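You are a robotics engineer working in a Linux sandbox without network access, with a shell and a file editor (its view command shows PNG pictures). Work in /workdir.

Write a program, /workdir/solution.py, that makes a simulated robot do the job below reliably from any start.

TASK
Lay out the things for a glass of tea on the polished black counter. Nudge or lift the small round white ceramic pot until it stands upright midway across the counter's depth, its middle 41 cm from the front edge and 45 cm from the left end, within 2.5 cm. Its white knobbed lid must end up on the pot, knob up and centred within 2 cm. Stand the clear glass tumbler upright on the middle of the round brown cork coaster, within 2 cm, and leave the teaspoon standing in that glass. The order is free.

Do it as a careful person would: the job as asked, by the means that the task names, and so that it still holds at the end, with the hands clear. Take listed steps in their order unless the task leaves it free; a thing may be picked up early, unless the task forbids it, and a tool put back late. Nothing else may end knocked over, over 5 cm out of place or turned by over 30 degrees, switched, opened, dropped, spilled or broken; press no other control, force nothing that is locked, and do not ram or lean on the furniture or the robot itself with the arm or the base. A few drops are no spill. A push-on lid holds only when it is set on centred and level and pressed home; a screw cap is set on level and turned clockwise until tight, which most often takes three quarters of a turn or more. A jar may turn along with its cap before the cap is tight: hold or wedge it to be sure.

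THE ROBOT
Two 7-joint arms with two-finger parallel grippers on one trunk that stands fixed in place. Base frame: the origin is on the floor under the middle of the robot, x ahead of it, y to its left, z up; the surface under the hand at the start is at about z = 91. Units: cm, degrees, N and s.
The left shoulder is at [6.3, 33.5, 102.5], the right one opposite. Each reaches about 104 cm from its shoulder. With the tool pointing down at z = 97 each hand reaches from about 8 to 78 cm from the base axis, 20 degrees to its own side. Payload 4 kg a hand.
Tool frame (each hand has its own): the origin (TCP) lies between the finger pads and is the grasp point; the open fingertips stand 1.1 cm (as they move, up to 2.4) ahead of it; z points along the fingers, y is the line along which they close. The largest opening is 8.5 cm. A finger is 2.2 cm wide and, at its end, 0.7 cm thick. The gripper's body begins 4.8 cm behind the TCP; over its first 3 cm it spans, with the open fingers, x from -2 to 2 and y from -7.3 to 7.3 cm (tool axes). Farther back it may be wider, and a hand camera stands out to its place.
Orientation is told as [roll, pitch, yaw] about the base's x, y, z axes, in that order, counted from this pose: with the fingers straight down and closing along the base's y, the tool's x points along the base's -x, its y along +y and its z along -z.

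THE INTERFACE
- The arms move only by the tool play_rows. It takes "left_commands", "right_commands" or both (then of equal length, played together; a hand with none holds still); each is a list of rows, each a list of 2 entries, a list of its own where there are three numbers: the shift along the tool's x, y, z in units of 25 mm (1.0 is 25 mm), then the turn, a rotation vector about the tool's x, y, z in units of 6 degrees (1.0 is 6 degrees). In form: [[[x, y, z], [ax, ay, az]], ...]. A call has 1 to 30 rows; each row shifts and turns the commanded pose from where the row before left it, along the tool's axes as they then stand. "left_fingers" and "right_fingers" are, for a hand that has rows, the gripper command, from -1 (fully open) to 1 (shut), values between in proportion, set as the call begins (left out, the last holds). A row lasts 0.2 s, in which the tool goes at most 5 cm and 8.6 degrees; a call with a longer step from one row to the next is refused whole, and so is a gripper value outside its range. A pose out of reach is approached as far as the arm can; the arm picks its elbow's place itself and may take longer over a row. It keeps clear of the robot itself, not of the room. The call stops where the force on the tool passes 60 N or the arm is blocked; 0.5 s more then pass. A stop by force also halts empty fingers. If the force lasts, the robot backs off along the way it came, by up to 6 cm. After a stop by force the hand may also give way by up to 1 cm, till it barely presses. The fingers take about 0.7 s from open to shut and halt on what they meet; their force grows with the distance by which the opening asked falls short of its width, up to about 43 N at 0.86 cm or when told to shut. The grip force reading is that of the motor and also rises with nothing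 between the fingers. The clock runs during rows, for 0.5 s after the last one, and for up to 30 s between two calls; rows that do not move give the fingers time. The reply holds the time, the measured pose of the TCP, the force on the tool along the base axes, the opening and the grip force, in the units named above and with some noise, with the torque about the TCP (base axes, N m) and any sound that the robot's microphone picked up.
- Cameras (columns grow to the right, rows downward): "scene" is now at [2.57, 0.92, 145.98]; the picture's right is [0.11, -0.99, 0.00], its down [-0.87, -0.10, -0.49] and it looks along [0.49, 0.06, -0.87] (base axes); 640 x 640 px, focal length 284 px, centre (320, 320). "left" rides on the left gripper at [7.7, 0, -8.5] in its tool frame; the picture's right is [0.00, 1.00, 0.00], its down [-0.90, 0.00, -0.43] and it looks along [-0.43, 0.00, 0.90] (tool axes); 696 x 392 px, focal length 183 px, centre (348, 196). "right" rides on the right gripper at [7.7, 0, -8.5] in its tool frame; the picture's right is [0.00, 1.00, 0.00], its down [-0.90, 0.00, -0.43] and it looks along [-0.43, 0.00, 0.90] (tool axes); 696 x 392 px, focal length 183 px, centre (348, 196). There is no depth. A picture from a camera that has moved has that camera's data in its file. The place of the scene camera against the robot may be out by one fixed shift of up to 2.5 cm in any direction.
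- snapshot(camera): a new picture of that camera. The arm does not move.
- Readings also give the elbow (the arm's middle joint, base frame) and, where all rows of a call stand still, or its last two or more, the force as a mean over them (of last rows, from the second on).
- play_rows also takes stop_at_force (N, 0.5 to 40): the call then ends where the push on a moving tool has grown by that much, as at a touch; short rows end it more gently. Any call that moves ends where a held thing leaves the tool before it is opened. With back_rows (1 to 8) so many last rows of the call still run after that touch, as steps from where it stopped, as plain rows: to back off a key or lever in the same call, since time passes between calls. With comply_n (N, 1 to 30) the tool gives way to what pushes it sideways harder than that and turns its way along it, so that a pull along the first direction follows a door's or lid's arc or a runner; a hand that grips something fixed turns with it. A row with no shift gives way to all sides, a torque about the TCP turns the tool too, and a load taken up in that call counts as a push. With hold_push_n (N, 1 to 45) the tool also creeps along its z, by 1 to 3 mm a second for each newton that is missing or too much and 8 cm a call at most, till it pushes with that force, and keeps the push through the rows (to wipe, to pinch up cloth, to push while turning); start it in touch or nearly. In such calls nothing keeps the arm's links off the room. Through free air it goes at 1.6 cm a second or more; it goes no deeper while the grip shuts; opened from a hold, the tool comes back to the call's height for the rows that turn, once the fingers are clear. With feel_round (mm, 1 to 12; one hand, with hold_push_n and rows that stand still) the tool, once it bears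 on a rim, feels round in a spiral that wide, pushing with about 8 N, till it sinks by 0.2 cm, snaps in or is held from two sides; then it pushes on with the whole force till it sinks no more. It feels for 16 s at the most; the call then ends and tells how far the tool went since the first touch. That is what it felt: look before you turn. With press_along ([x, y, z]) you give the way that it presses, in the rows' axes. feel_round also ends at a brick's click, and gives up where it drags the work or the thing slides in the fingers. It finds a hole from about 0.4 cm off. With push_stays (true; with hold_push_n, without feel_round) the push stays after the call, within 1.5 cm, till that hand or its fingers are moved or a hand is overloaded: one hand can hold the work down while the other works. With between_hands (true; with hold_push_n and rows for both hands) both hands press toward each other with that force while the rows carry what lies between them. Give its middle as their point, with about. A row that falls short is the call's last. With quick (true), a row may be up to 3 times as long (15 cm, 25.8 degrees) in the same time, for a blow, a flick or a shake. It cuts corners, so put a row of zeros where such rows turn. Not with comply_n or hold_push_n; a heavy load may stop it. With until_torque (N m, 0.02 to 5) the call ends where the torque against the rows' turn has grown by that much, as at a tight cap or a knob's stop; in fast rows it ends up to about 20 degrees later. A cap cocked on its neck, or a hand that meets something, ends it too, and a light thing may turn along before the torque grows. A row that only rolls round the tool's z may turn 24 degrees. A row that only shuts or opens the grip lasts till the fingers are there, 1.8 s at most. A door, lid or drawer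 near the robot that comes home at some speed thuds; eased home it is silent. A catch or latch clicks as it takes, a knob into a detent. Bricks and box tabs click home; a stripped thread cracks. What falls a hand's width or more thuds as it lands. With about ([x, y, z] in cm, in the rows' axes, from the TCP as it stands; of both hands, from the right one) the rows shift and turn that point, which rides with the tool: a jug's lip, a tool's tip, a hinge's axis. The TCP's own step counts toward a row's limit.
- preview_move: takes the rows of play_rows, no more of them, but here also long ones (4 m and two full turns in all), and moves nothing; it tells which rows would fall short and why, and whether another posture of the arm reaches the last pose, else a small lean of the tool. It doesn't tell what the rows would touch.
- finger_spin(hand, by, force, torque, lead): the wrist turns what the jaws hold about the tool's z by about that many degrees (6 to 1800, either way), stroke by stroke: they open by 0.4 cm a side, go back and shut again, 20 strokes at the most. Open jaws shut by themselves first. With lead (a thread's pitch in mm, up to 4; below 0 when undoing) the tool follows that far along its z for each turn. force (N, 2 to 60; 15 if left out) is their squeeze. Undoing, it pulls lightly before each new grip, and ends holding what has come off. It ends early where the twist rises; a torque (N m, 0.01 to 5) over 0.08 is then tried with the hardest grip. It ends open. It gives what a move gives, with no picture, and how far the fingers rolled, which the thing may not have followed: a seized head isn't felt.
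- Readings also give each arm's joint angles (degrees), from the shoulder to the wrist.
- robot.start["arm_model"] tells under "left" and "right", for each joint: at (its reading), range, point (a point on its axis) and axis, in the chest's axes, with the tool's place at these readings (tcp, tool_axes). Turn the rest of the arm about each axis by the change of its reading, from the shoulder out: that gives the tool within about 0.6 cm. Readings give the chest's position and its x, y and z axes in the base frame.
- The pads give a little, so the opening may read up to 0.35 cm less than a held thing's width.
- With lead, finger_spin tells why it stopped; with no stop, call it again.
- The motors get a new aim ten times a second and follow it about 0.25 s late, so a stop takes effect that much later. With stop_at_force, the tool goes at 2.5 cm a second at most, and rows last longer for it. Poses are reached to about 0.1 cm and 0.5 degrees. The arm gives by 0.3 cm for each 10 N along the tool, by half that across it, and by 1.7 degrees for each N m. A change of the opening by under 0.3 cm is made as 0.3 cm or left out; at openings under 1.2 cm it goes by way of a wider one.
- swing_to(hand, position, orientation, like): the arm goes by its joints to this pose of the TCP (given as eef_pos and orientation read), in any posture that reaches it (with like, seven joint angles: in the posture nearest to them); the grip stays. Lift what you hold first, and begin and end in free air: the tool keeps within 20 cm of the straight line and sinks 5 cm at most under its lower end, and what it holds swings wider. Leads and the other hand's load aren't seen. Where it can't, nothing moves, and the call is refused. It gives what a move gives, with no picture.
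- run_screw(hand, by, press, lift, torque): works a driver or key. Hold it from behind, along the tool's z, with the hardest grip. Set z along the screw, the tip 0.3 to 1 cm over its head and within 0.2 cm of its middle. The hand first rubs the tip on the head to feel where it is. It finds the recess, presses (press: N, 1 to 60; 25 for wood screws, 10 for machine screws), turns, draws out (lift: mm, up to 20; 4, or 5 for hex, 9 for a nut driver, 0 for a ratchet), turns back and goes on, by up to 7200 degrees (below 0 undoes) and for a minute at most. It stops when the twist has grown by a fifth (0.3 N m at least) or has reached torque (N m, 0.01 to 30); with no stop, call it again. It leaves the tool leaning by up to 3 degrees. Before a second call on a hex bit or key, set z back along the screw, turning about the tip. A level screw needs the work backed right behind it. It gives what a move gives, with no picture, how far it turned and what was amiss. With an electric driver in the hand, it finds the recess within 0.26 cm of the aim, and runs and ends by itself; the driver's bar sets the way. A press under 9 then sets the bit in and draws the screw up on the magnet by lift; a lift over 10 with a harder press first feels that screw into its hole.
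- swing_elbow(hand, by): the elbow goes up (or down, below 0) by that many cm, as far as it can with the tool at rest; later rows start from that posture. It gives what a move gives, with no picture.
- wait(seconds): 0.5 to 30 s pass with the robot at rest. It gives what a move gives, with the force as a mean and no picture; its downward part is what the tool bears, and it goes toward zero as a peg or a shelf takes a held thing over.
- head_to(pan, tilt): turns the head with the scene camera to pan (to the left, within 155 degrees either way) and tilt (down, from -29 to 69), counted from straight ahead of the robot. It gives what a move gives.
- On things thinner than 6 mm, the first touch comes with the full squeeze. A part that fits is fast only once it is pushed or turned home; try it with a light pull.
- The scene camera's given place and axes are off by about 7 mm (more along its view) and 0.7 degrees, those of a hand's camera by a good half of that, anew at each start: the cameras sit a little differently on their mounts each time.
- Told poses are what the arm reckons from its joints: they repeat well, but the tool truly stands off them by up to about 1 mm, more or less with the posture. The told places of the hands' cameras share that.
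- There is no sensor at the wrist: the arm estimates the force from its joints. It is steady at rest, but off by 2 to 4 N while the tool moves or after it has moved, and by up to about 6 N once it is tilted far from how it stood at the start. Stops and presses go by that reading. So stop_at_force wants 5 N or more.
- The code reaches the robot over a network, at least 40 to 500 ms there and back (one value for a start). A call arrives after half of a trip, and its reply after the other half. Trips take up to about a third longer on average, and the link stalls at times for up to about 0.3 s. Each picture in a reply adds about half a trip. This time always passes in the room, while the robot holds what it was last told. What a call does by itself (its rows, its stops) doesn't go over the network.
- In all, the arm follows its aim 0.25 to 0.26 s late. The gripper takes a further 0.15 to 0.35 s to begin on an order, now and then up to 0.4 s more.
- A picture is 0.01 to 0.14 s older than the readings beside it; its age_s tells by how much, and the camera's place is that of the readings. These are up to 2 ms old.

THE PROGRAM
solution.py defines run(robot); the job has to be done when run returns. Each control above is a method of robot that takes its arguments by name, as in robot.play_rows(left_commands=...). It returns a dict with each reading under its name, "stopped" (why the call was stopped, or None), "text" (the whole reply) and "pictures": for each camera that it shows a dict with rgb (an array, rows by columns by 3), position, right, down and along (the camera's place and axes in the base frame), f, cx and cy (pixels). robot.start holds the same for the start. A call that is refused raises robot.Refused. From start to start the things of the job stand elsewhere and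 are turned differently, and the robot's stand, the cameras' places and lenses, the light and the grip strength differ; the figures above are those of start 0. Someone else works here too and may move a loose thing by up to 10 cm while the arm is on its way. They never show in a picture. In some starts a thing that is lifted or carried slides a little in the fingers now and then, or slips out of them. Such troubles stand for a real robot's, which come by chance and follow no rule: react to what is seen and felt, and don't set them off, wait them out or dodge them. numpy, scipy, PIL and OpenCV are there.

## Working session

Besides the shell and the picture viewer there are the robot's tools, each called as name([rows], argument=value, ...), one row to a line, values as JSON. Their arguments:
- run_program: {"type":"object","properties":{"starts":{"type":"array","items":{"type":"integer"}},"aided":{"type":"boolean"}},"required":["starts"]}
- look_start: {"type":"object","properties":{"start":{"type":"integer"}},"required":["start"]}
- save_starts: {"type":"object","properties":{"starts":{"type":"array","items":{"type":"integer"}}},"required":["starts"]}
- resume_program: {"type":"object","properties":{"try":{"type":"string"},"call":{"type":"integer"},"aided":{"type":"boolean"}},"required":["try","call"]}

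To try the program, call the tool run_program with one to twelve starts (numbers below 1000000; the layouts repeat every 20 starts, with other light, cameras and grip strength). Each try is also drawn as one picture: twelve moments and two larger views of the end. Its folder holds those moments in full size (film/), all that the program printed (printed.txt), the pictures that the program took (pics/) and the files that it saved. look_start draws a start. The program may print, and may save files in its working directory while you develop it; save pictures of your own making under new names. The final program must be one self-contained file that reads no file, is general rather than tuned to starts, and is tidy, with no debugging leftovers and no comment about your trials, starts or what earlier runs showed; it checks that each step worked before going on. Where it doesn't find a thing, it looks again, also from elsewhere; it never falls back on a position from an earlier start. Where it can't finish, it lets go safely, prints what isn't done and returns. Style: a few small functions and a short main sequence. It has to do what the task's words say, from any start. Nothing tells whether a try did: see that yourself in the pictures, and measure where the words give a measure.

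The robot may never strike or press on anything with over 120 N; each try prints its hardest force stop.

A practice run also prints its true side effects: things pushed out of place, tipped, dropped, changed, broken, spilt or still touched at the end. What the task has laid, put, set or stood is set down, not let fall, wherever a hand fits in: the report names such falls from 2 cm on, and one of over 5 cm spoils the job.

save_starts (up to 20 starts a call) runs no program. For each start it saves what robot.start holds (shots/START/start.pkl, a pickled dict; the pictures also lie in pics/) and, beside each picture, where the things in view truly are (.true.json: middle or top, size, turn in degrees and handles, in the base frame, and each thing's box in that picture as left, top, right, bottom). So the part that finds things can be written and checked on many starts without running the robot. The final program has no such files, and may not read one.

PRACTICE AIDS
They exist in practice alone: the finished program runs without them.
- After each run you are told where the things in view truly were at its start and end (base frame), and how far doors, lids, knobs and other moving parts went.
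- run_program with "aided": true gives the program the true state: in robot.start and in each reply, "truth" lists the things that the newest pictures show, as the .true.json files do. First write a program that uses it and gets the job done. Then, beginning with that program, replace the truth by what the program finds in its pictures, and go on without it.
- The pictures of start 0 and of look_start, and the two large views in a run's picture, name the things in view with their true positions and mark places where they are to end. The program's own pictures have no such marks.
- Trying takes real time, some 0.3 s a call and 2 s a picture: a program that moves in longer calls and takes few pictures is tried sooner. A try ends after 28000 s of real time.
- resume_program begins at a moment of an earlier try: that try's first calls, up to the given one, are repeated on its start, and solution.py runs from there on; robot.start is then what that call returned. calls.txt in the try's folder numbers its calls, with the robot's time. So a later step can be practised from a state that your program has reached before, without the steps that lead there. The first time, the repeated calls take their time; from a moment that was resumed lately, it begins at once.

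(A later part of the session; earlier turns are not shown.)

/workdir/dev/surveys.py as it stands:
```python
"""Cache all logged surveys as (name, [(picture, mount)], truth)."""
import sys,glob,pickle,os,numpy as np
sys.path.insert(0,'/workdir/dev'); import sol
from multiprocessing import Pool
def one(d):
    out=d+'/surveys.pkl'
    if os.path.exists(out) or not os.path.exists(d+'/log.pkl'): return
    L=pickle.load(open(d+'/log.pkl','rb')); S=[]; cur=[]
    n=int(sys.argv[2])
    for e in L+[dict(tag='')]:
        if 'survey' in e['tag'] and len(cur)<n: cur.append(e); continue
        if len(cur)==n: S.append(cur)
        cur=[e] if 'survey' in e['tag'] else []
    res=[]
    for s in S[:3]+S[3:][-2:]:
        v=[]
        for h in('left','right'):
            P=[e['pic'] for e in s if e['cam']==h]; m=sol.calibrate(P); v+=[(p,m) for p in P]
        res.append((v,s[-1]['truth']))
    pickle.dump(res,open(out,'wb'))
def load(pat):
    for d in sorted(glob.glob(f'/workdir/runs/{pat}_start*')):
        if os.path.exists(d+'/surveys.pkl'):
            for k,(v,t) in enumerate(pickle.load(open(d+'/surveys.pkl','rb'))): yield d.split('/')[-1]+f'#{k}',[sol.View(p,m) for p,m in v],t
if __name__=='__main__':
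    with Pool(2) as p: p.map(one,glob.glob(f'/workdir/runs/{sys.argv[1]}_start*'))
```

```bash
cd /workdir && cat dev/sol.py
```

```text
"""Lay out the things for a glass of tea: glass on coaster, pot on its spot, lid on pot, spoon in glass.

A pose is [x, y, z, heading, lean] in cm and degrees. For a hand, heading is the direction of its
camera's side, and lean tips the fingers that way. For a thing, the point is the middle of its
underside, and heading and lean are those of its long axis (toward the spoon's bowl).
"""
import itertools
from collections import namedtuple

import cv2
import numpy as np
from scipy import ndimage
from scipy.optimize import least_squares
from scipy.spatial.transform import Rotation

TOP = 91.0                                       # height of the counter
SPOT = (41.0, 45.0)                              # the pot's place, from the front edge and the left end
AREA = np.array([(15.0, -65.0), (105.0, 70.0)])  # the part of the room that is mapped
STOPS = np.array([(42, 30, 118, -90, 0), (47, 14, 117, -115, 0), (56, 22, 116, -15, 30), (41, 10, 118, 0, 15),
                  (39, 30, 118, 0, 0)])          # from where the left hand looks; the right mirrors it
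UPPER_ARM, FOREARM, FLANGE = 42.1, 31.4, 31.0    # shoulder to elbow to wrist to TCP
UP = np.array([0, 0, 1.0, 0, 0])
DOWNWARD = np.diag([-1.0, 1.0, -1.0])
GREY, BROWN, BLUE = (0.3, 0.5, 0.2), (1, 0, -1), (0, 0, 1)
WIDE = 8.52
ROUNDS = 10
RANDOM = np.random.default_rng(0)


class Trouble(Exception):
    """Something is not as expected, so the counter has to be looked over again."""


def axes(poses):
    """The axes (as columns) of one pose or of an array of poses."""
    turns = Rotation.from_euler("yz", poses[..., [4, 3]].reshape(-1, 2) + [0, 180], degrees=True)
    return (turns.as_matrix() @ DOWNWARD).reshape(poses.shape[:-1] + (3, 3))


def unwrap(angle, near):
    return (angle - near + 180) % 360 - 180 + near


def apart(a, b):
    return np.linalg.norm(a[..., :2] - b[..., :2], axis=-1)


def ahead(poses, distance):
    """The poses shifted level along their heading."""
    heading = np.radians(poses[..., 3:4])
    return poses + distance * (np.cos(heading) * np.eye(5)[0] + np.sin(heading) * np.eye(5)[1])


def backed(poses, distance):
    """The poses drawn back along the fingers."""
    return poses - distance * axes(poses)[..., 2] @ np.eye(3, 5)


def turned(pose, headings=range(0, 360, 15)):
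    return np.array([np.r_[pose[:3], heading, pose[4]] for heading in headings])


# ------------------------------------------------------------------ the things

def ring(radius, height, sign=1):
    """An outline has rows of (place as x + iy, direction toward the brighter side, height)."""
    spoke = np.exp(2j * np.pi * np.arange(60) / 60)
    return np.column_stack([radius * spoke, -sign * spoke, np.full(60, height)])


def spoon_outline():
    along = np.linspace(-7, 1.8, 14)
    half_width = np.interp(along, [-7, -5.5, -3, 0, 1.8], [0.45, 0.58, 0.44, 0.25, 0.22])
    angle = np.linspace(-2.6, 2.6, 20)
    place = np.r_[along + 1j * half_width, along - 1j * half_width, 4.95 + 2.5 * np.cos(angle) + 1.6j * np.sin(angle)]
    normal = np.r_[np.full(28, 1j), 1.6 * np.cos(angle) + 2.5j * np.sin(angle)]
    height = np.interp(place.real, [-5.5, 2, 7.4], [0.2, 1.4, 0.8])
    return np.column_stack([place, normal / abs(normal), np.round(height / 0.3) * 0.3])


# tone: the mix of colours that shows the outline; power: 2 for edges of either sign; least: a fit that counts
Look = namedtuple("Look", "outline tone power least")
LOOKS = {
    "coaster": Look(ring(5.05, 0.6), BROWN, 1, 0.4),
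    "pot": Look(np.vstack([ring(3.9, 6.5), ring(3.45, 6.5, -1)]), GREY, 1, 0.22),
    "lid": Look(ring(3.95, 1.0), GREY, 1, 0.48),
    "glass": Look(ring(3.9, 9.2), GREY, 2, 0.2),
    "spoon": Look(spoon_outline(), GREY, 2, 0.28),
}
POT_MOUTH = Look(ring(3.45, 6.5, -1), GREY, 1, 0.12)
COVERED_POT = Look(ring(3.95, 6.8), GREY, 1, 0.48)
CORNER = Look(np.array([(n, 1j, 0) for n in range(50)] + [(-2j * n, 1, 0) for n in range(50)]), GREY, 2, 0.25)
HEIGHTS = {"coaster": 0.6, "pot": 6.5, "lid": 3.6, "glass": 9.2, "spoon": 1.5}

# pinch: the point held, in the thing's axes; lead: how far it lies ahead of the TCP; grips: (turn, lean) of the hand
Hold = namedtuple("Hold", "pinch lead opening width grips")
UPRIGHT = [(0, lean) for lean in (0, 10, 20, 30)]
HOLDS = {
    "glass": Hold((0, 0, -9.1), -0.9, WIDE, 7.85, UPRIGHT),
    "pot": Hold((0, 0, -6.2), 0.5, WIDE, 7.8, UPRIGHT),
    "lid": Hold((0, 0, -2.9), 1.75, 4.0, 1.95, UPRIGHT),
    "spoon": Hold((-3.2, 0, -0.6), 1.8, 3.0, 0.85, list(itertools.product((180, 0), (25, 15, 0, -15)))),
}

# What each thing goes onto, and how far above that one's underside it then rests.
SUPPORTS = {"glass": ("coaster", 0.6), "pot": ("spot", 0.0), "lid": ("pot", 5.8), "spoon": ("glass", 6.65)}


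# ------------------------------------------------------------------ seeing

class View:
    """A hand camera's picture; mount is the shift and turn by which the camera sits off its told pose."""

    def __init__(self, picture, mount):
        told = np.column_stack([picture[k] for k in ("right", "down", "along")])
        self.position = picture["position"] + told @ mount[:3]
        self.axes = told @ Rotation.from_rotvec(np.radians(mount[3:])).as_matrix()
        self.rgb, self.f = picture["rgb"], picture["f"]
        self.centre = np.array([picture["cx"], picture["cy"]]) - 0.5

    def pixels(self, points):
        local = (points - self.position) @ self.axes
        return self.centre + self.f * local[..., :2] / np.maximum(local[..., 2:], 1e-3)

    def on_counter(self, pixels):
        rays = np.column_stack([(pixels - self.centre) / self.f, np.ones(len(pixels))]) @ self.axes.T
        return self.position[:2] + rays[:, :2] * (TOP - self.position[2]) / rays[:, 2:]

    def sample(self, points, tone):
        """The brightness at a grid of points, and which of them are in the picture."""
        image = np.sqrt(np.maximum(self.rgb @ np.float32(tone), 0) + 5)
        pixels = self.pixels(points).astype("f")
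        seen = ((pixels > 2) & (pixels < np.array(image.shape[::-1]) - 3)).all(-1)
        return cv2.remap(image, pixels, None, cv2.INTER_CUBIC, borderMode=cv2.BORDER_REPLICATE), seen

    def grain(self, points):
        """The stone's fine pattern, evened out in contrast, and where it is free of glare."""
        image, seen = self.sample(points, GREY)
        fine = blur(image, 0.8) - blur(image, 4)
        return fine / np.sqrt(blur(fine * fine, 3) + 5e-4), seen & (image < 12)

    def edges(self, points, step, look):
        """Edge directions as complex numbers that are short where the edge is faint."""
        image, seen = self.sample(points, look.tone)
        image = blur(image, 0.7)
        slope = cv2.Scharr(image, -1, 0, 1) + 1j * cv2.Scharr(image, -1, 1, 0)
        energy = abs(slope) ** 2
        edge = (seen * slope / np.sqrt(energy + blur(energy, 0.8 / step) + 0.3)) ** look.power
        return blur(edge.real, 0.9) + 1j * blur(edge.imag, 0.9), seen


def blur(image, sigma):
    return cv2.GaussianBlur(image, (0, 0), sigma)


def grid(box, z, step):
    x, y = np.meshgrid(*(np.arange(low, high, step) for low, high in box.T), indexing="ij")
    return np.stack([x, y, np.full_like(x, z)], -1)


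def around(pose, distance):
    return pose[:2] + [[-distance], [distance]]


def summit(scores):
    """Row and column of the highest score, to a fraction of a cell."""
    row, column = np.unravel_index(scores.argmax(), scores.shape)
    peak = np.pad(scores, 1, mode="reflect")[row:row + 3, column:column + 3]
    return np.array([row, column]) + [(a - c) / (2 * (a - 2 * b + c) - 1e-9) for a, b, c in (peak[:, 1], peak[1])]


def matches(first, second, step, reach, half=14):
    """The pixels at which two views show the same patches of stone."""
    points = grid(AREA, TOP, step)
    (a, a_usable), (b, b_usable) = first.grain(points), second.grain(points)
    pairs = []
    for row, column in itertools.product(*(range(half + reach, n - half - reach, half) for n in a.shape)):
        patch, window = (np.s_[row - n:row + n + 1, column - n:column + n + 1] for n in (half, half + reach))
        if a_usable[patch].all() and b_usable[patch].all():
            scores = cv2.matchTemplate(b[window], a[patch], cv2.TM_CCOEFF_NORMED)
            if scores.max() > 0.5:
                pairs.append((points[row, column], points[row, column] + np.r_[(summit(scores) - reach) * step, 0]))
    pairs = np.reshape(pairs, (-1, 2, 3))
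    return first.pixels(pairs[:, 0]), second.pixels(pairs[:, 1])


def calibrate(pictures):
    """The camera mount that makes its pictures of the counter agree."""
    def mismatch(mount):
        gaps = [View(p, mount).on_counter(a) - View(q, mount).on_counter(b) for p, q, a, b in pairs]
        return np.r_[np.concatenate(gaps).ravel(), 0.05 * mount]

    mount = np.zeros(6)
    for step, reach in (0.25, 12), (0.2, 4):
        pairs = [(p, q, *matches(View(p, mount), View(q, mount), step, reach))
                 for p, q in itertools.combinations(pictures, 2)]
        mount = least_squares(mismatch, mount, loss="cauchy", f_scale=0.1).x
    return mount


def search(look, views, box, z, headings=(0,), step=0.16, taken=()):
    """An outline's best pose within a box, off the places taken, and its fit (1 and more counts as seen)."""
    pad = int(abs(look.outline[:, 0]).max() / step) + 2
    layers = {}
    for height in np.unique(look.outline[:, 2]):
        points = grid(box + [[-pad * step], [pad * step]], z + height.real, step)
        edges, seen = zip(*(view.edges(points, step, look) for view in views))
        layers[height] = sum(edges) / np.sqrt(np.maximum(sum(seen), 1), dtype="f")
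    free = np.full(points.shape[:2], True)
    for place in taken:
        free &= apart(points, place) > 5
    free, results = free[pad:-pad, pad:-pad], []
    for heading in headings:
        scores, turn = np.zeros(free.shape, "f"), np.exp(1j * np.radians(heading))
        for place, normal, height in look.outline:
            cell = np.round(place * turn / step) + pad * (1 + 1j)
            patch = layers[height][int(cell.real):, int(cell.imag):][:free.shape[0], :free.shape[1]]
            scores += (patch * np.complex64(normal * turn).conjugate() ** look.power).real
        fits = scores * free / (len(look.outline) * look.least * len(views) ** 0.3)
        results.append((np.r_[box[0] + summit(fits) * step, z, heading, 0], fits.max()))
    return max(results, key=lambda result: result[1])


def leaning_spoon(views, glass):
    """The pose of a spoon that leans in the glass, and its fit: the handle is a bright line in three views."""
    poses, along = turned(glass + SUPPORTS["spoon"][1] * UP, range(0, 360, 2)), np.linspace(0, 6, 25)[:, None]
    points = (ahead(poses[:, None], -along) + (along - 0.6) * UP)[..., :3]
    lines = []
    for view in views:
        across = np.cross(points - view.position, np.gradient(points, axis=1))
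        across *= 0.9 / np.linalg.norm(across, axis=-1, keepdims=True)
        (middle, seen), (left, _), (right, _) = (view.sample(points + n * across, BLUE) for n in (0, 1, -1))
        lines.append((seen * np.clip(middle - np.maximum(left, right), 0, 1)).mean(1))
    fits = np.sort(lines, 0)[-3:].mean(0) / 0.58
    return poses[fits.argmax()], fits.max()


def relief(views, candidates):
    """The height of all large things that hide the bare counter within a mask, on a grid of 1 cm."""
    points = grid(AREA, TOP, 0.25)
    bare = np.zeros((len(views),) + points.shape[:2], "f")
    grains = [view.grain(points) for view in views]
    for (i, (a, a_usable)), (j, (b, b_usable)) in itertools.combinations(enumerate(grains), 2):
        alike = 2 * blur(a * b, 5) / (blur(a * a + b * b, 5) + 0.01)
        bare[[i, j]] = np.maximum(bare[[i, j]], alike * (blur(np.float32(a_usable & b_usable), 5) > 0.9))
    heights, solid = np.zeros(candidates.shape), candidates.copy()
    for height in range(2, 21, 3):
        for view, shown in zip(views, bare):
            scale = (view.position[2] - TOP) / (view.position[2] - TOP - height)
            cells = np.float32(view.position + (points[::4, ::4] - view.position) * scale - points[0, 0]) / 0.25
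            solid &= cv2.remap(shown, cells[..., 1], cells[..., 0], cv2.INTER_LINEAR) < 0.55
        solid = ndimage.binary_opening(solid, iterations=2)
        heights[solid] = height + 1 if height < 20 else 30
        solid = ndimage.binary_dilation(solid) & candidates
    return heights


def underside(name, pose):
    """Points round the underside of a thing."""
    places = LOOKS["pot" if name == "spot" else name].outline[::4, 0]
    return pose[:3] + np.column_stack([places.real, places.imag, 0 * places.real]) @ axes(pose).T


class Scene:
    """What is where on the counter, as found in views from all round."""

    def __init__(self, views):
        self.corner, fit = search(CORNER, views, np.array([(15.0, 35), (50, 80)]), TOP, range(-4, 5), 0.25)
        if fit < 1:
            raise Trouble("the counter's edges were not found")
        self.poses, self.covered = {}, False
        for name in LOOKS:
            self.poses[name] = self.find(name, views)
        points = grid(AREA, TOP, 1.0)
        candidates = self.from_edges(points)[..., 0] > 2
        for name in LOOKS:
            candidates &= ndimage.distance_transform_edt(self.stamp(name) == 0) > 3
        self.clutter = relief(views, candidates)
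        self.poses["spot"] = self.corner + np.r_[axes(self.corner)[:, :2] @ SPOT, 0, 0]

    def find(self, name, views):
        """Look for a thing all over the counter and on what it belongs on."""
        box = self.corner[:2] + [(0, -120), (54, 0)]
        headings = range(0, 360, 4) if name == "spoon" else (0,)
        taken = [pose for other, pose in self.poses.items() if other != "coaster" or name != "glass"]
        options = [search(look, views, box, TOP, headings, taken=taken)
                   for look in [LOOKS[name]] + [COVERED_POT] * (name == "pot")]
        if name == "spoon":
            options.append(leaning_spoon(views, self.poses["glass"]))
        elif name == "glass" or name == "lid" and self.covered:
            below, rise = self.poses[SUPPORTS[name][0]], SUPPORTS[name][1]
            pose, fit = search(LOOKS[name], views, around(below, 2.5), below[2] + rise)
            options.append((pose, 1.25 * fit))
        pose, fit = max(options, key=lambda option: option[1])
        print("  find", name, pose.round(2), *(round(float(o[1]), 2) for o in options), *[round(float(search(POT_MOUTH, views, around(pose, 0.3), TOP)[1]), 2)] * (name == "pot"))  # DEV
        if fit < 1:
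            raise Trouble(f"the {name} was not found")
        if name == "pot":
            self.covered = search(POT_MOUTH, views, around(pose, 0.3), TOP)[1] < 1
        return pose

    def confirm(self, name, view):
        """Measure a thing's pose anew from close by; it has to be about where it was."""
        old = self.poses[name]
        taken = [self.poses[other] for other in LOOKS if apart(self.poses[other], old) > 7]
< truncated lines 307-372 >
...unwrap(heading, self.azimuth(position) - self.side * self.read("joint angles")[6]), lean]

    def play(self, rows, **options):
        """Play rows, as many as there are; tell why they were stopped, if so."""
        for first in range(0, len(rows), 30):
            try:
                self.readings = self.robot.play_rows(**{self.name + "_commands": rows[first:first + 30]}, **options)
            except self.robot.Refused as refusal:
                raise Trouble(refusal) from None
            if self.readings["stopped"]:
                return self.readings["stopped"]

    def rows(self, poses, step):
        """Rows that lead through the poses in straight lines."""
        last, frame, rows = self.pose(), self.tool_axes(), []
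        for pose in poses:
            count = int(max(np.linalg.norm((pose - last)[:3]) / step, np.linalg.norm((pose - last)[3:]) / 7.5)) + 1
            for point in np.linspace(last, pose, count + 1)[1:]:
                turn = np.degrees(Rotation.from_matrix(frame.T @ axes(point)).as_rotvec())
                rows.append([(frame.T @ (point - last)[:3] / 2.5).tolist(), (turn / 6).tolist()])
                last, frame = point, axes(point)
        return rows

    def go(self, *poses, step=4.0):
        if self.side * (self.read("elbow")[1] - posture(self, self.pose())[1][1]) > 4:
            self.readings = self.robot.swing_elbow(hand=self.name, by=10)
        stopped = self.play(self.rows(poses, step))
        if stopped or np.any(abs(self.pose() - poses[-1]) > [1.5, 1.5, 1.5, 5, 5]):
            raise Trouble(stopped or f"the {self.name} hand did not get where it was sent")

    def feel(self, pose):
        """Creep down to a pose until a touch; tell how far above it that came."""
        self.play(self.rows([pose], 0.3), stop_at_force=6)
        return self.pose()[2] - pose[2]

    def seat(self):
        """Feel round with what is held until it sinks into its seat."""
        self.play([[[0, 0, 0], [0, 0, 0]]] * 3, hold_push_n=8, feel_round=4, press_along=(-self.tool_axes()[2]).tolist())

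    def grip(self, opening):
        self.play([[[0, 0, 0], [0, 0, 0]]] * 5, **{self.name + "_fingers": 1 - 2 * opening / WIDE})

    def holds(self, name):
        return abs(self.read("opening") - HOLDS[name].width) < 0.7

    def back_off(self, distance):
        self.go(backed(self.pose(), distance), step=1.5)

    def picture(self):
        return self.robot.snapshot(camera=self.name)["pictures"][self.name]

    def view(self):
        return View(self.picture(), self.mount)


# ------------------------------------------------------------------ planning

def hand_balls(opening):
    """Balls (x, y, z, radius) in the tool's axes that cover the fingers, the cameras and the wrist."""
    pairs = [(0, opening / 2 + 0.4, 1, 0.9), (0, opening / 2 + 1.3, -2, 1.4), (0, 5.3, -6, 2), (7.7, 3, -9.5, 2.5)]
    return np.array(pairs + [(x, -y, z, r) for x, y, z, r in pairs]
                    + [(0, 0, -9, 4), (0, 0, -15, 4.5), (5, 0, -16, 4), (0, 0, -23, 5), (0, 0, -31, 6.5)])


def loaded_balls(name, pose, hand):
    """The hand's balls and the underside of a thing that it holds."""
    points = (underside(name, pose) - hand[:3]) @ axes(hand)
    return np.vstack([hand_balls(HOLDS[name].width), np.c_[points, np.zeros(len(points))]])


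def posture(arm, poses):
    """The wrist's distance from the shoulder, the elbow's place, and the wrist's bend and twist, with the elbow up."""
    tool = axes(poses)
    wrist = poses[..., :3] - FLANGE * tool[..., 2] - arm.shoulder
    span, turn = np.linalg.norm(wrist, axis=-1), np.arctan2(wrist[..., 1], wrist[..., 0])
    cosine = (UPPER_ARM**2 + span**2 - FOREARM**2) / (2 * UPPER_ARM * span)
    rise = np.arcsin(wrist[..., 2] / span) + np.arccos(np.minimum(cosine, 1))
    elbow = UPPER_ARM * np.stack([np.cos(rise) * np.cos(turn), np.cos(rise) * np.sin(turn), np.sin(rise)], -1)
    x, y, z = np.einsum("...i,...ij->j...", wrist - elbow, tool)
    return span, arm.shoulder + elbow, np.degrees(np.arctan2(np.hypot(x, y), z)), np.degrees(np.arctan2(y, x))


def spare(scene, room, arm, poses, balls):
    """What hand poses have to spare before each of their limits, in about cm."""
    span, elbow, bend, twist = posture(arm, poses)
    points, radii = poses[..., None, :3] + balls[:, :3] @ np.swapaxes(axes(poses), -1, -2), balls[:, 3]
    front, wall = np.moveaxis(scene.from_edges(points), -1, 0)
    ground = np.minimum(room(points * [1, 1, 0] + [0, 0, TOP + 3]) + 0.5, (front + 3) / 2)
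    return np.stack([
        73 - span, span - 27, (113 - bend) / 4, (bend - 15) / 4, (150 - abs(twist)) / 8, (72 - abs(poses[..., 4])) / 4,
        scene.from_edges(elbow)[..., 1] - 11 + 0.055 * np.minimum(twist, 0),        # twisting swings the elbow out
        (wall - radii).min(-1),
        (arm.side * points[..., 1] - radii).min(-1) + (54 if arm.side > 0 else 25),  # the other hand at rest
        (room(points) - radii).min(-1),
        np.where(radii == 0, ground, 3).min(-1)], -1)                                # bare counter under the load


def risk(margins):
    """A cost that grows as margins shrink below 3 cm; 1000 and more where one is used up."""
    return (np.maximum(3 - margins, 0) ** 2).sum(-1) + 1000 * (margins.min(-1) < 0)


def travel(scene, arm, end, balls, held=None):
    """Move along the best of many random ways: a high one with an empty hand, a low one with a load."""
    start, count = arm.pose(), 600
    via = start + RANDOM.uniform(0.2, 0.8, (count, 1)) * (end - start)
    via += RANDOM.normal(size=(count, 5)) * np.linspace(0, 1, count)[:, None] * [15, 15, 0, 30, 15]
    low = min(start[2], end[2])
    via[:, 2] = low + RANDOM.random(count) ** (3 if held else 1) * (120 - low)
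    first, last = (pose + UP * RANDOM.random((count, 1)) * np.maximum(via - pose, 0) for pose in (start, end))
    ways = np.stack(np.broadcast_arrays(start, first, via, last, end), 1)
    poses = np.linspace(ways[:, :-1], ways[:, 1:], 16, axis=2)
    margins = spare(scene, scene.room(held), arm, poses, balls)
    margins -= np.minimum(np.minimum(margins[0, 0, 0], margins[0, -1, -1]) - 0.5, 0)
    lengths = np.linalg.norm(np.diff(ways, axis=1) * [1, 1, 1, 0.15, 0.15], axis=-1)
    effort = 1 + 0.15 * abs(poses[..., 2] - (low if held else 114)) + risk(margins)
    best = (effort.mean(-1) * lengths).sum(-1).argmin()
    print("  way", ways[best, 1:].round().tolist(), margins[best].min((0, 1)).round(1))  # DEV
    if margins[best].min() < 0:
        raise Trouble(f"the {arm.name} hand has no free way")
    arm.go(*ways[best, 1:], step=2.0 if held else 4.0)


def hand_poses(arm, name, poses, grip):
    """The poses of a hand that holds a thing at these poses."""
    turn, lean = grip
    hands = (poses + [0, 0, 0, turn, lean]) * [1, 1, 1, 1, -1 if turn else 1]
    hands[..., :3] += axes(poses) @ HOLDS[name].pinch - HOLDS[name].lead * axes(hands)[..., 2]
    hands[..., 3] = unwrap(hands[..., 3], arm.azimuth(hands))
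    return hands


def approach(hands, support):
    """The poses from which a hand sees the support past its load, and from which it lowers that load."""
    if support == "glass":
        return ahead(hands, -12) * [1, 1, 1, 1, 0] + [0, 0, 10, 0, 25], hands + 10 * UP
    return ahead(hands, -8 if support == "pot" else 0) + 3 * UP, hands + 3 * UP


def strain(scene, room, arm, name, hands):
    """The cost of taking or leaving a thing with the hand at each of these poses, and of backing off from there."""
    margins = spare(scene, room, arm, np.array([hands + UP, backed(hands, 7)]), hand_balls(HOLDS[name].opening))
    awkward = abs(hands[:, 3] - arm.azimuth(hands)) / 100 + abs(hands[:, 4]) / 50
    return risk(margins).sum(0) + awkward + RANDOM.random(len(hands)) / 2


Plan = namedtuple("Plan", "cost arm grip source target")


def plan(scene, arms, name, targets, support=None):
    """The easiest way for one hand to take a thing to one of the target poses, or None."""
    room, sources, plans = scene.room(name), scene.turns(name), []
    for arm, grip in itertools.product(arms, HOLDS[name].grips):
        takes, leaves = (hand_poses(arm, name, poses, grip) for poses in (sources, targets))
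        taking, leaving = (strain(scene, room, arm, name, hands) for hands in (takes, leaves))
        balls = loaded_balls(name, sources[0], takes[0])
        leaving += sum(risk(spare(scene, room, arm, hands, balls)) for hands in approach(leaves, support))
        plans.append(Plan(taking.min() + leaving.min(), arm, grip, sources[taking.argmin()], targets[leaving.argmin()]))
    best = min(plans, key=lambda option: option.cost)
    print("  plan", name, support, round(best.cost, 1), best.arm.name, best.grip, best.source.round(1), best.target.round(1))  # DEV
    return best if best.cost < 1000 else None


# ------------------------------------------------------------------ doing

def park(scene, arm):
    if np.abs(arm.pose() - arm.rest).max() > 4:
        travel(scene, arm, arm.rest, hand_balls(arm.read("opening")))


def survey(arms, scene):
    """Look over the counter with both hand cameras, from somewhat different places each time."""
    stops = STOPS + RANDOM.uniform(-1, 1, STOPS.shape) * [2, 2, 0, 12, 0]
    pictures = {arm: [] for arm in arms}
    for part, arm in itertools.product((stops[:1], stops[1:]), arms):
        for stop in part * [1, arm.side, 1, arm.side, 1] - [0, 4, 0, 0, 0]:
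            if scene and not pictures[arm]:
                travel(scene, arm, stop, hand_balls(arm.read("opening")))
                arm.grip(WIDE)
            else:
                arm.go(stop)
            pictures[arm].append(arm.picture())
    for arm in arms:
        arm.mount = calibrate(pictures[arm])
    return Scene([View(picture, arm.mount) for arm in arms for picture in pictures[arm]])


def pick(scene, name, move):
    """Hover over a thing, measure it once more and grip it."""
    arm, opening = move.arm, HOLDS[name].opening
    arm.grip(opening)
    travel(scene, arm, hand_poses(arm, name, move.source, move.grip) + 5 * UP, hand_balls(opening))
    shift = scene.confirm(name, arm.view())
    source = scene.poses[name] if name == "spoon" else move.source + shift
    take = hand_poses(arm, name, source, move.grip)
    arm.go(take + 3.5 * UP)
    short = arm.feel(take)
    if short < 0.75:
        arm.go(arm.pose() + 0.15 * UP if name == "spoon" else take)
        arm.grip(0)
    if short >= 0.75 or not arm.holds(name):
        let_go(arm, name)
        raise Trouble(f"the {name} was not gripped")
    return arm.pose(), loaded_balls(name, source, take)


def let_go(arm, name):
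    arm.grip(HOLDS[name].opening)
    arm.back_off(7)


def place(scene, name, move, support, balls):
    """Carry the held thing over, measure its support once more and lower it until it rests."""
    arm, target = move.arm, move.target
    arm.go(arm.pose() + 3 * UP, step=1.0)
    travel(scene, arm, approach(hand_poses(arm, name, target, move.grip), support)[0], balls, name)
    if support in LOOKS:
        target = target + scene.confirm(support, arm.view())
    leave = hand_poses(arm, name, target, move.grip)
    above = approach(leave, support)[1]
    arm.go(above, step=2.0)
    arm.go(above - UP, step=1.0)
    short = arm.feel(leave - UP) - 1
    print("  short", round(short, 2))  # DEV
    if support == "pot" and short > 0.3:
        arm.seat()
    if short > 2 or (short < -0.7 and name != "spoon") or not arm.holds(name):
        raise Trouble(f"the {name} did not come down as it should")
    scene.poses[name] = target


def give_up_load(scene, arm, name, take, balls):
    """After trouble on the way: set the thing down where it was, or else where it is, or rise clear if it is lost."""
    try:
        if arm.holds(name):
            arm.go(arm.pose() + UP * (10.5 if name == "spoon" and arm.pose()[2] < TOP + 18 else 2), step=1.0)
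            travel(scene, arm, take + 3 * UP, balls, name)
    finally:
        if arm.holds(name):
            arm.feel(arm.pose() + UP * (take[2] - 1 - arm.pose()[2]))
        else:
            arm.back_off(4)
        let_go(arm, name)


def carry(scene, arms, name, move, support=None):
    """Take a thing to its target and see that it is there."""
    for arm in arms:
        if arm is not move.arm:
            park(scene, arm)
    take, balls = pick(scene, name, move)
    try:
        place(scene, name, move, support, balls)
    except Trouble:
        give_up_load(scene, move.arm, name, take, balls)
        raise
    let_go(move.arm, name)
    if support != "glass":
        scene.confirm(name, move.arm.view())


def set_aside(scene, arms, name):
    """Move a thing to a free place from which the hand nearest to its goal can take it."""
    points = grid(np.array([(scene.corner[0] + 10, -20), (scene.corner[0] + 28, 20)]), TOP, 3.0).reshape(-1, 3)
    others = np.vstack([underside(other, scene.poses[other]) for other in [*LOOKS, "spot"] if other != name]
                       + [grid(AREA, TOP, 1.0)[scene.clutter > 0]])
    spots = np.vstack([turned(np.r_[point, 0, 0]) for point in points])
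    crowding = np.maximum(13 - apart(spots[:, None], others).min(1), 0) ** 2
    taker = min(arms, key=lambda arm: apart(arm.shoulder, scene.poses[SUPPORTS[name][0]]))
    costs = strain(scene, scene.room(name), taker, name, hand_poses(taker, name, spots, HOLDS[name].grips[0]))
    move = plan(scene, arms, name, spots[(costs + crowding).argsort()[:len(spots) // 10]])
    if not move:
        raise Trouble(f"no hand can take the {name}")
    carry(scene, arms, name, move)


def bring(scene, arms, name):
    """Put a thing where it belongs: clear that place first, and hand the thing over if one arm can't do it."""
    support, rise = SUPPORTS[name]
    for other in HOLDS:
        pose = scene.poses[other]
        if other not in (name, support) and pose[2] == TOP and apart(underside(other, pose), scene.poses[support]).min() < 5.5:
            set_aside(scene, arms, other)
    targets = turned(scene.poses[support] + rise * UP)
    if name == "spoon":
        targets = ahead(targets, -1.1) + [0, 0, 2.3, 0, -75]
    move = plan(scene, arms, name, targets, support)
    if not move:
        set_aside(scene, arms, name)
        move = plan(scene, arms, name, targets, support)
    if not move:
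        raise Trouble(f"no hand can bring the {name} to its place")
    carry(scene, arms, name, move, support)


def run(robot):
    arms, scene, undone = [Arm(robot, "left"), Arm(robot, "right")], None, list(HOLDS)
    for number in range(ROUNDS + 1):
        try:
            scene = survey(arms, scene)
            undone = [name for name in HOLDS if not scene.is_done(name)]
            if not undone or number == ROUNDS:
                break
            for name in undone:
                bring(scene, arms, name)
        except Trouble as trouble:
            print("Looking again:", trouble)
    print("Not done: " + ", ".join(undone) if undone else "All is laid out.")
```

```bash
cd /workdir && cat mk.sh dev/wrap.py dev/fake.py dev/sum.py dev/show.sh; ls runs | tail -30; ls dev
```

```text
#!/bin/sh
if [ "$1" = final ]; then grep -v '# DEV$' dev/sol.py > solution.py; else cat dev/sol.py dev/wrap.py > solution.py; fi


# ---- development wrapper ----
import pickle as _pk, sys as _sys, traceback as _tb
class _Spy:
    def __init__(s, r):
        s._r = r; s.start = r.start; s.Refused = r.Refused; s.log = []; s.truth = {}; s.last = dict(r.start); s._note('start', {}, r.start)
    def _note(s, what, k, rep):
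        for t in rep.get('truth') or []: s.truth[t['name']] = t
        s.last.update(rep)
        fr = [f for f in _tb.extract_stack()[:-2] if f.filename == _tb.extract_stack()[-1].filename]
        tag = '>'.join(f.name for f in fr[2:])
        rd = {a: b for a, b in s.last.items() if a not in ('pictures', 'truth', 'arm_model')}
        for c, p in (rep.get('pictures') or {}).items(): s.log.append(dict(tag=tag, cam=c, pic=p, truth=dict(s.truth), rep=rd))
        h = 'left' if 'left_commands' in k or k.get('camera') == 'left' else 'right'
        if what == 'play_rows':
            print(f"  [{rd['clock']:.0f}] {h[0]} {tag} n={len(k[h+'_commands'])} p={rd[h+'_eef_pos']} q67={rd[h+'_joint angles'][5:]} ely={rd[h+'_elbow'][1]} F={rd[h+'_ft_force']} o={rd[h+'_opening']}", (rep['stopped'] or '')[:110])
        elif what == 'swing_elbow': print('  swing', k['hand'], rep[k['hand'] + '_elbow'])
        elif what == 'snapshot':
            print(f"  pic {len(s.log)-1} {h[0]} {tag}", {n[-5:]: (t['centre'], t['tilt']) for n, t in s.truth.items() if n in ('sugar bowl', 'sugar bowl lid', 'tumbler', 'teaspoon', 'coaster') and (t['centre'], t['tilt']) != s.__dict__.setdefault('seen', {}).get(n)})
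            s.seen = {n: (t.get('centre'), t.get('tilt')) for n, t in s.truth.items()}
    def __getattr__(s, what):
        def call(**k):
            rep = getattr(s._r, what)(**k); s._note(what, k, rep); return rep
        return call
_run = run
def run(robot):
    out = _sys.stdout; _sys.stdout = open('out.txt', 'w'); spy = _Spy(robot)
    try: _run(spy)
    finally:
        _sys.stdout.close(); _sys.stdout = out; _pk.dump(spy.log, open('log.pkl', 'wb'))
        print(''.join(l[:150].rstrip() + '\n' for l in open('out.txt') if not l.startswith('  ')), end='')
"""Offline planner test: a kinematic fake of Arm with true poses."""
import sys,io,contextlib; sys.path.insert(0,'/workdir/dev')
import sol; from sol import *
from layouts import truth
NAME={'pot':'sugar bowl','lid':'sugar bowl lid','glass':'tumbler','coaster':'coaster','spoon':'teaspoon'}
class FA(Arm):
    def __init__(s,name):
        class R: start={}
        Arm.__init__(s,R,name); s.p=np.array([38,31*s.side,118,0,0.]); s.o=8.52; s.path=[]
    def pose(s): return s.p.copy()
    def tool_axes(s): return axes(s.p)
    def go(s,*poses,step=4): s.p=poses[-1].copy(); s.path+=list(poses)
    def feel(s,p): s.p=p.copy(); return .6
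    def grip(s,o): s.o=o
    def read(s,w): return s.o
    def holds(s,n): return s.o==0
    def view(s): return None
def scene_of(T):
    sc=Scene.__new__(Scene); top=T['granite counter']['top']; sc.corner=np.array([top[0]-39,top[1]+94.5,91,0,0.])
    sc.poses={n:np.r_[T[NAME[n]]['centre'][:2],91,T[NAME[n]]['yaw'] if n=='spoon' else 0,0] for n in LOOKS}
    g=sc.corner+[41,-45,0,0,0]; sc.poses['spot']=g; P=grid(AREA,91,1.); H=np.zeros(P.shape[:2])
    if 'mortar' in T:
        d=apart(P,np.array(T['mortar']['centre'])); H=np.where(d<9,np.clip(24-2.2*d,6,21),0)
    for off,r in(((14,-23),8.5),((19.5,-42),8),((19,-52),3)): H[apart(P,g+np.r_[off,0,0,0])<r]=30
    H[P[...,0]>g[0]+24]=30
    sc.clutter=H; sc.confirm=lambda n,v:np.zeros(5); return sc
def trial(T,verbose=False):
    sc=scene_of(T); arms=[FA('left'),FA('right')]; out=io.StringIO(); err=None
    with contextlib.redirect_stdout(out):
        try:
            for n in HOLDS: bring(sc,arms,n)
            for a in arms: park(sc,a)
        except Trouble as e: err=e
    L=out.getvalue().splitlines()
    if verbose: print('\n'.join(L))
    ways=[np.array(l[l.rindex('[')+1:-1].split(),float).min() for l in L if l.startswith('  way')]
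    return err,[l for l in L if l.startswith('  plan')],ways
if __name__=='__main__':
  for s in map(int,sys.argv[1:]) if len(sys.argv)>1 else range(20):
    err,P,W=trial(truth(s),len(sys.argv)>1)
    print(s,err,' | '.join(' '.join(p.split('[')[0].split()[1:]) for p in P),np.round(min(W),1) if W else '')
"""Summary of the logs of a batch."""
import sys,glob,re,pickle,numpy as np
for d in sorted(glob.glob(f'/workdir/runs/{sys.argv[1]}_start*'),key=lambda d:int(d.split('start')[1])):
    L=open(d+'/out.txt').read().splitlines(); f=lambda p:[l for l in L if l.startswith('  '+p)]
    el=max(float(re.search(r'ely=(\S+)',l)[1]) for l in L if 'ely=' in l)
    fit=lambda n,pre:[[float(x) for x in l.split(']')[-1].split()] for l in f(pre+' '+n)]
    names=('coaster','pot','lid','glass','spoon')
    print(d.split('/')[-1],'elbow',el,'swings',len(f('swing')),'short',*[float(l.split()[1]) for l in f('short')],'|',*[''.join(l.split('[')[0].split()[4:]) for l in f('plan spoon')])
    best=lambda n:min(max(v[:2]) for v in fit(n,'find'))
    print('    find',*[f"{n[0]}{best(n)}" for n in names if fit(n,'find')],'| spoon',*[f"{a}/{b}" for a,b in fit('spoon','find')][-3:],'| conf',*[f"{n[0]}{min(fit(n,'confirm'))[0]}" for n in names if fit(n,'confirm')])
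#!/bin/sh
# show.sh dir : log without survey moves
grep -v 'survey>go\|>grip>' $1/out.txt | grep -v "survey>picture {}" | sed 's/bring>carry>//; s/>play//; s/>view>picture//; s/stopped in row/ST/; s/: the force on the tool changed.*//; s/  */ /g; s/run>//' | cut -c1-${2:-190}
008_start32
008_start34
009_start23
009_start32
010_start40
010_start41
010_start42
010_start43
010_start44
010_start45
010_start46
010_start47
010_start48
010_start49
011_start41
012_start50
012_start51
012_start52
012_start53
012_start54
012_start55
012_start56
012_start57
012_start58
012_start59
013_start42
013_start46
013_start50
013_start51
013_start56
C.pkl
M6.pkl
arm0.py
base.py
close.pkl
crop.py
data.py
det.py
fake.py
head.py
layouts.py
sheet.py
show.sh
sol.py
sol_010.py
sum.py
surveys.py
sv.py
t_close.py
t_grip.py
t_ins.py
t_lean.py
t_lean2.py
v1.py
vis0.py
vision.py
wrap.py
```

```bash
cd /workdir && sed -n 298,378p dev/sol.py; cat dev/t_close.py
```

```text
        if name == "pot":
            self.covered = search(POT_MOUTH, views, around(pose, 0.3), TOP)[1] < 1
        return pose

    def confirm(self, name, view):
        """Measure a thing's pose anew from close by; it has to be about where it was."""
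        old = self.poses[name]
        taken = [self.poses[other] for other in LOOKS if apart(self.poses[other], old) > 7]
        turns = np.arange(-4, 5) if name == "spoon" else np.zeros(1)
        look = COVERED_POT if name == "pot" and self.is_done("lid") else LOOKS[name]
        new, fit = search(look, [view], around(old, 10), old[2], old[3] + 3 * turns, 0.12, taken)
        print("  confirm", name, new.round(2), (new - old).round(2), round(float(fit), 2))  # DEV
        if fit < 1 or apart(new, old) > 1.5:
            raise Trouble(f"the {name} is not seen where it should be")
        self.poses[name] = search(look, [view], around(new, 0.4), old[2], new[3] + turns, 0.08)[0]
        print("  fine", self.poses[name].round(2))  # DEV
        return (self.poses[name] - old) * [1, 1, 0, 0, 0]

    def is_done(self, name):
        support, rise = SUPPORTS[name]
        pose, below = self.poses[name], self.poses[support]
        return apart(pose, below) < 1.6 and abs(pose[2] - below[2] - rise) < 0.1

    def turns(self, name):
        """A thing's pose with each heading along which a hand may take it."""
        if name == "glass" and self.is_done("spoon"):
            return turned(self.poses[name], self.poses["spoon"][3] + np.array([0, 180]))
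        return self.poses[name][None] if name == "spoon" else turned(self.poses[name])

    def from_edges(self, points):
        """How far points lie behind the counter's front edge and from the wall at its left end."""
        return (points - self.corner[:3]) @ axes(self.corner)[:, :2]

    def stamp(self, name):
        """A height map of one thing."""
        pose, heights = self.poses[name], np.zeros(np.diff(AREA, axis=0)[0].astype(int))
        cells = np.int32(np.round(underside(name, pose)[:, :2] - AREA[0]))
        top = pose[2] - TOP + (7.5 if name == "spoon" and pose[2] > TOP else HEIGHTS[name])
        return cv2.fillConvexPoly(heights, cv2.convexHull(cells[:, ::-1].copy()), top)

    def room(self, without=None):
        """A function that tells how far points are from the counter and from all that stands on it."""
        away = [without] + [name for name in HOLDS if SUPPORTS[name][0] == without and self.is_done(name)]
        heights = np.max([self.clutter] + [self.stamp(name) for name in LOOKS if name not in away], 0)
        field = ndimage.distance_transform_edt(np.arange(45) > heights[..., None] + 0.5)
        return lambda points: ndimage.map_coordinates(
            field, np.moveaxis(points - np.r_[AREA[0], TOP], -1, 0), order=1, mode="nearest")


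# ------------------------------------------------------------------ the arms

class Arm:
    """One arm with its gripper and camera."""

    def __init__(self, robot, name):
        self.robot, self.name, self.readings = robot, name, robot.start
        self.side = 1 if name == "left" else -1
        self.shoulder = np.array([6.3, 33.5 * self.side, 102.5])
        self.rest = np.array([38.0, 33, 118, 0, 0] if name == "left" else [32.0, -62, 118, -30, 0])
        self.mount = None

    def read(self, what):
        return np.array(self.readings[f"{self.name}_{what}"])

    def azimuth(self, poses):
        return np.degrees(np.arctan2(poses[..., 1] - self.shoulder[1], poses[..., 0] - self.shoulder[0]))

    def tool_axes(self):
        return Rotation.from_euler("xyz", self.read("orientation"), degrees=True).as_matrix() @ DOWNWARD

    def pose(self):
        position, (x, y, z) = self.read("eef_pos"), self.tool_axes().T
        heading, lean = np.degrees(np.arctan2([y[0], x[2]], [-y[1], -z[2]]))
        return np.r_[position, unwrap(heading, self.azimuth(position) - self.side * self.read("joint angles")[6]), lean]

    def play(self, rows, **options):
        """Play rows, as many as there are; tell why they were stopped, if so."""
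        for first in range(0, len(rows), 30):
            try:
                self.readings = self.robot.play_rows(**{self.name + "_commands": rows[first:first + 30]}, **options)
            except self.robot.Refused as refusal:
import sys,glob,pickle; sys.path.insert(0,'/workdir/dev')
import surveys, sol, numpy as np
from sol import *
import os
if not os.path.exists('dev/close.pkl'):
  out=[]
  for d in sorted(glob.glob('runs/01[023]_start*')):
    L=pickle.load(open(d+'/log.pkl','rb')); n=8 if '010' in d else 10
    S=[e for e in L if 'survey' in e['tag']][:n]; M={h:calibrate([e['pic'] for e in S if e['cam']==h]) for h in('left','right')}
    txt=open(d+'/out.txt').read().splitlines()
    for i,l in enumerate(txt[:-1]):
        if l.startswith('  pic') and txt[i+1].startswith('  confirm'):
            k=int(l.split()[1]); out.append((d[5:]+':%d'%k,txt[i+1].split()[1],L[k]['tag'],L[k]['pic'],M[L[k]['cam']],L[k]['truth']))
  pickle.dump(out,open('dev/close.pkl','wb'))
D=pickle.load(open('dev/close.pkl','rb'))
NAME={'pot':'sugar bowl','lid':'sugar bowl lid','glass':'tumbler','coaster':'coaster','spoon':'teaspoon'}
H={'pot':3.2,'lid':1.8,'glass':4.6,'coaster':.3,'spoon':.8}
rng=np.random.default_rng(0)
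for name in sys.argv[1:]:
  for step in(0.12,0.1):
    pos=[];neg=[]
    for tag,n,t,p,m,T in D:
        if n!=name or name=='glass' and 'place' in t and '010' in tag: continue
        t=T[NAME[n]]; c=np.r_[t['centre'][:2],t['centre'][2]-H[n],t['yaw'] if n=='spoon' else 0,0]; v=View(p,m)
        turns=np.arange(-4,5)*3 if n=='spoon' else np.zeros(1)
        new,fit=search(LOOKS[n],[v],around(c+np.r_[rng.normal(size=2)*.2,0,0,0],1.3),c[2],c[3]+turns,step); pos.append((round(float(fit),2),round(float(apart(new,c)),2),tag))
        for k in range(4):
            a=rng.uniform(0,6.28); e=c+np.r_[np.cos(a),np.sin(a),0,0,0]*rng.uniform(3,8)
            new,fit=search(LOOKS[n],[v],around(e,1.3),c[2],c[3]+turns,step)
            neg.append(round(float(fit),2))
    print(name,step,len(pos),[p[0] for p in sorted(pos)[:6]],np.median([p[0] for p in pos]),'err',sorted((p[1],p[2]) for p in pos)[-2:],'false',sorted(neg)[-3:],np.mean(np.array(neg)>1).round(3))
```

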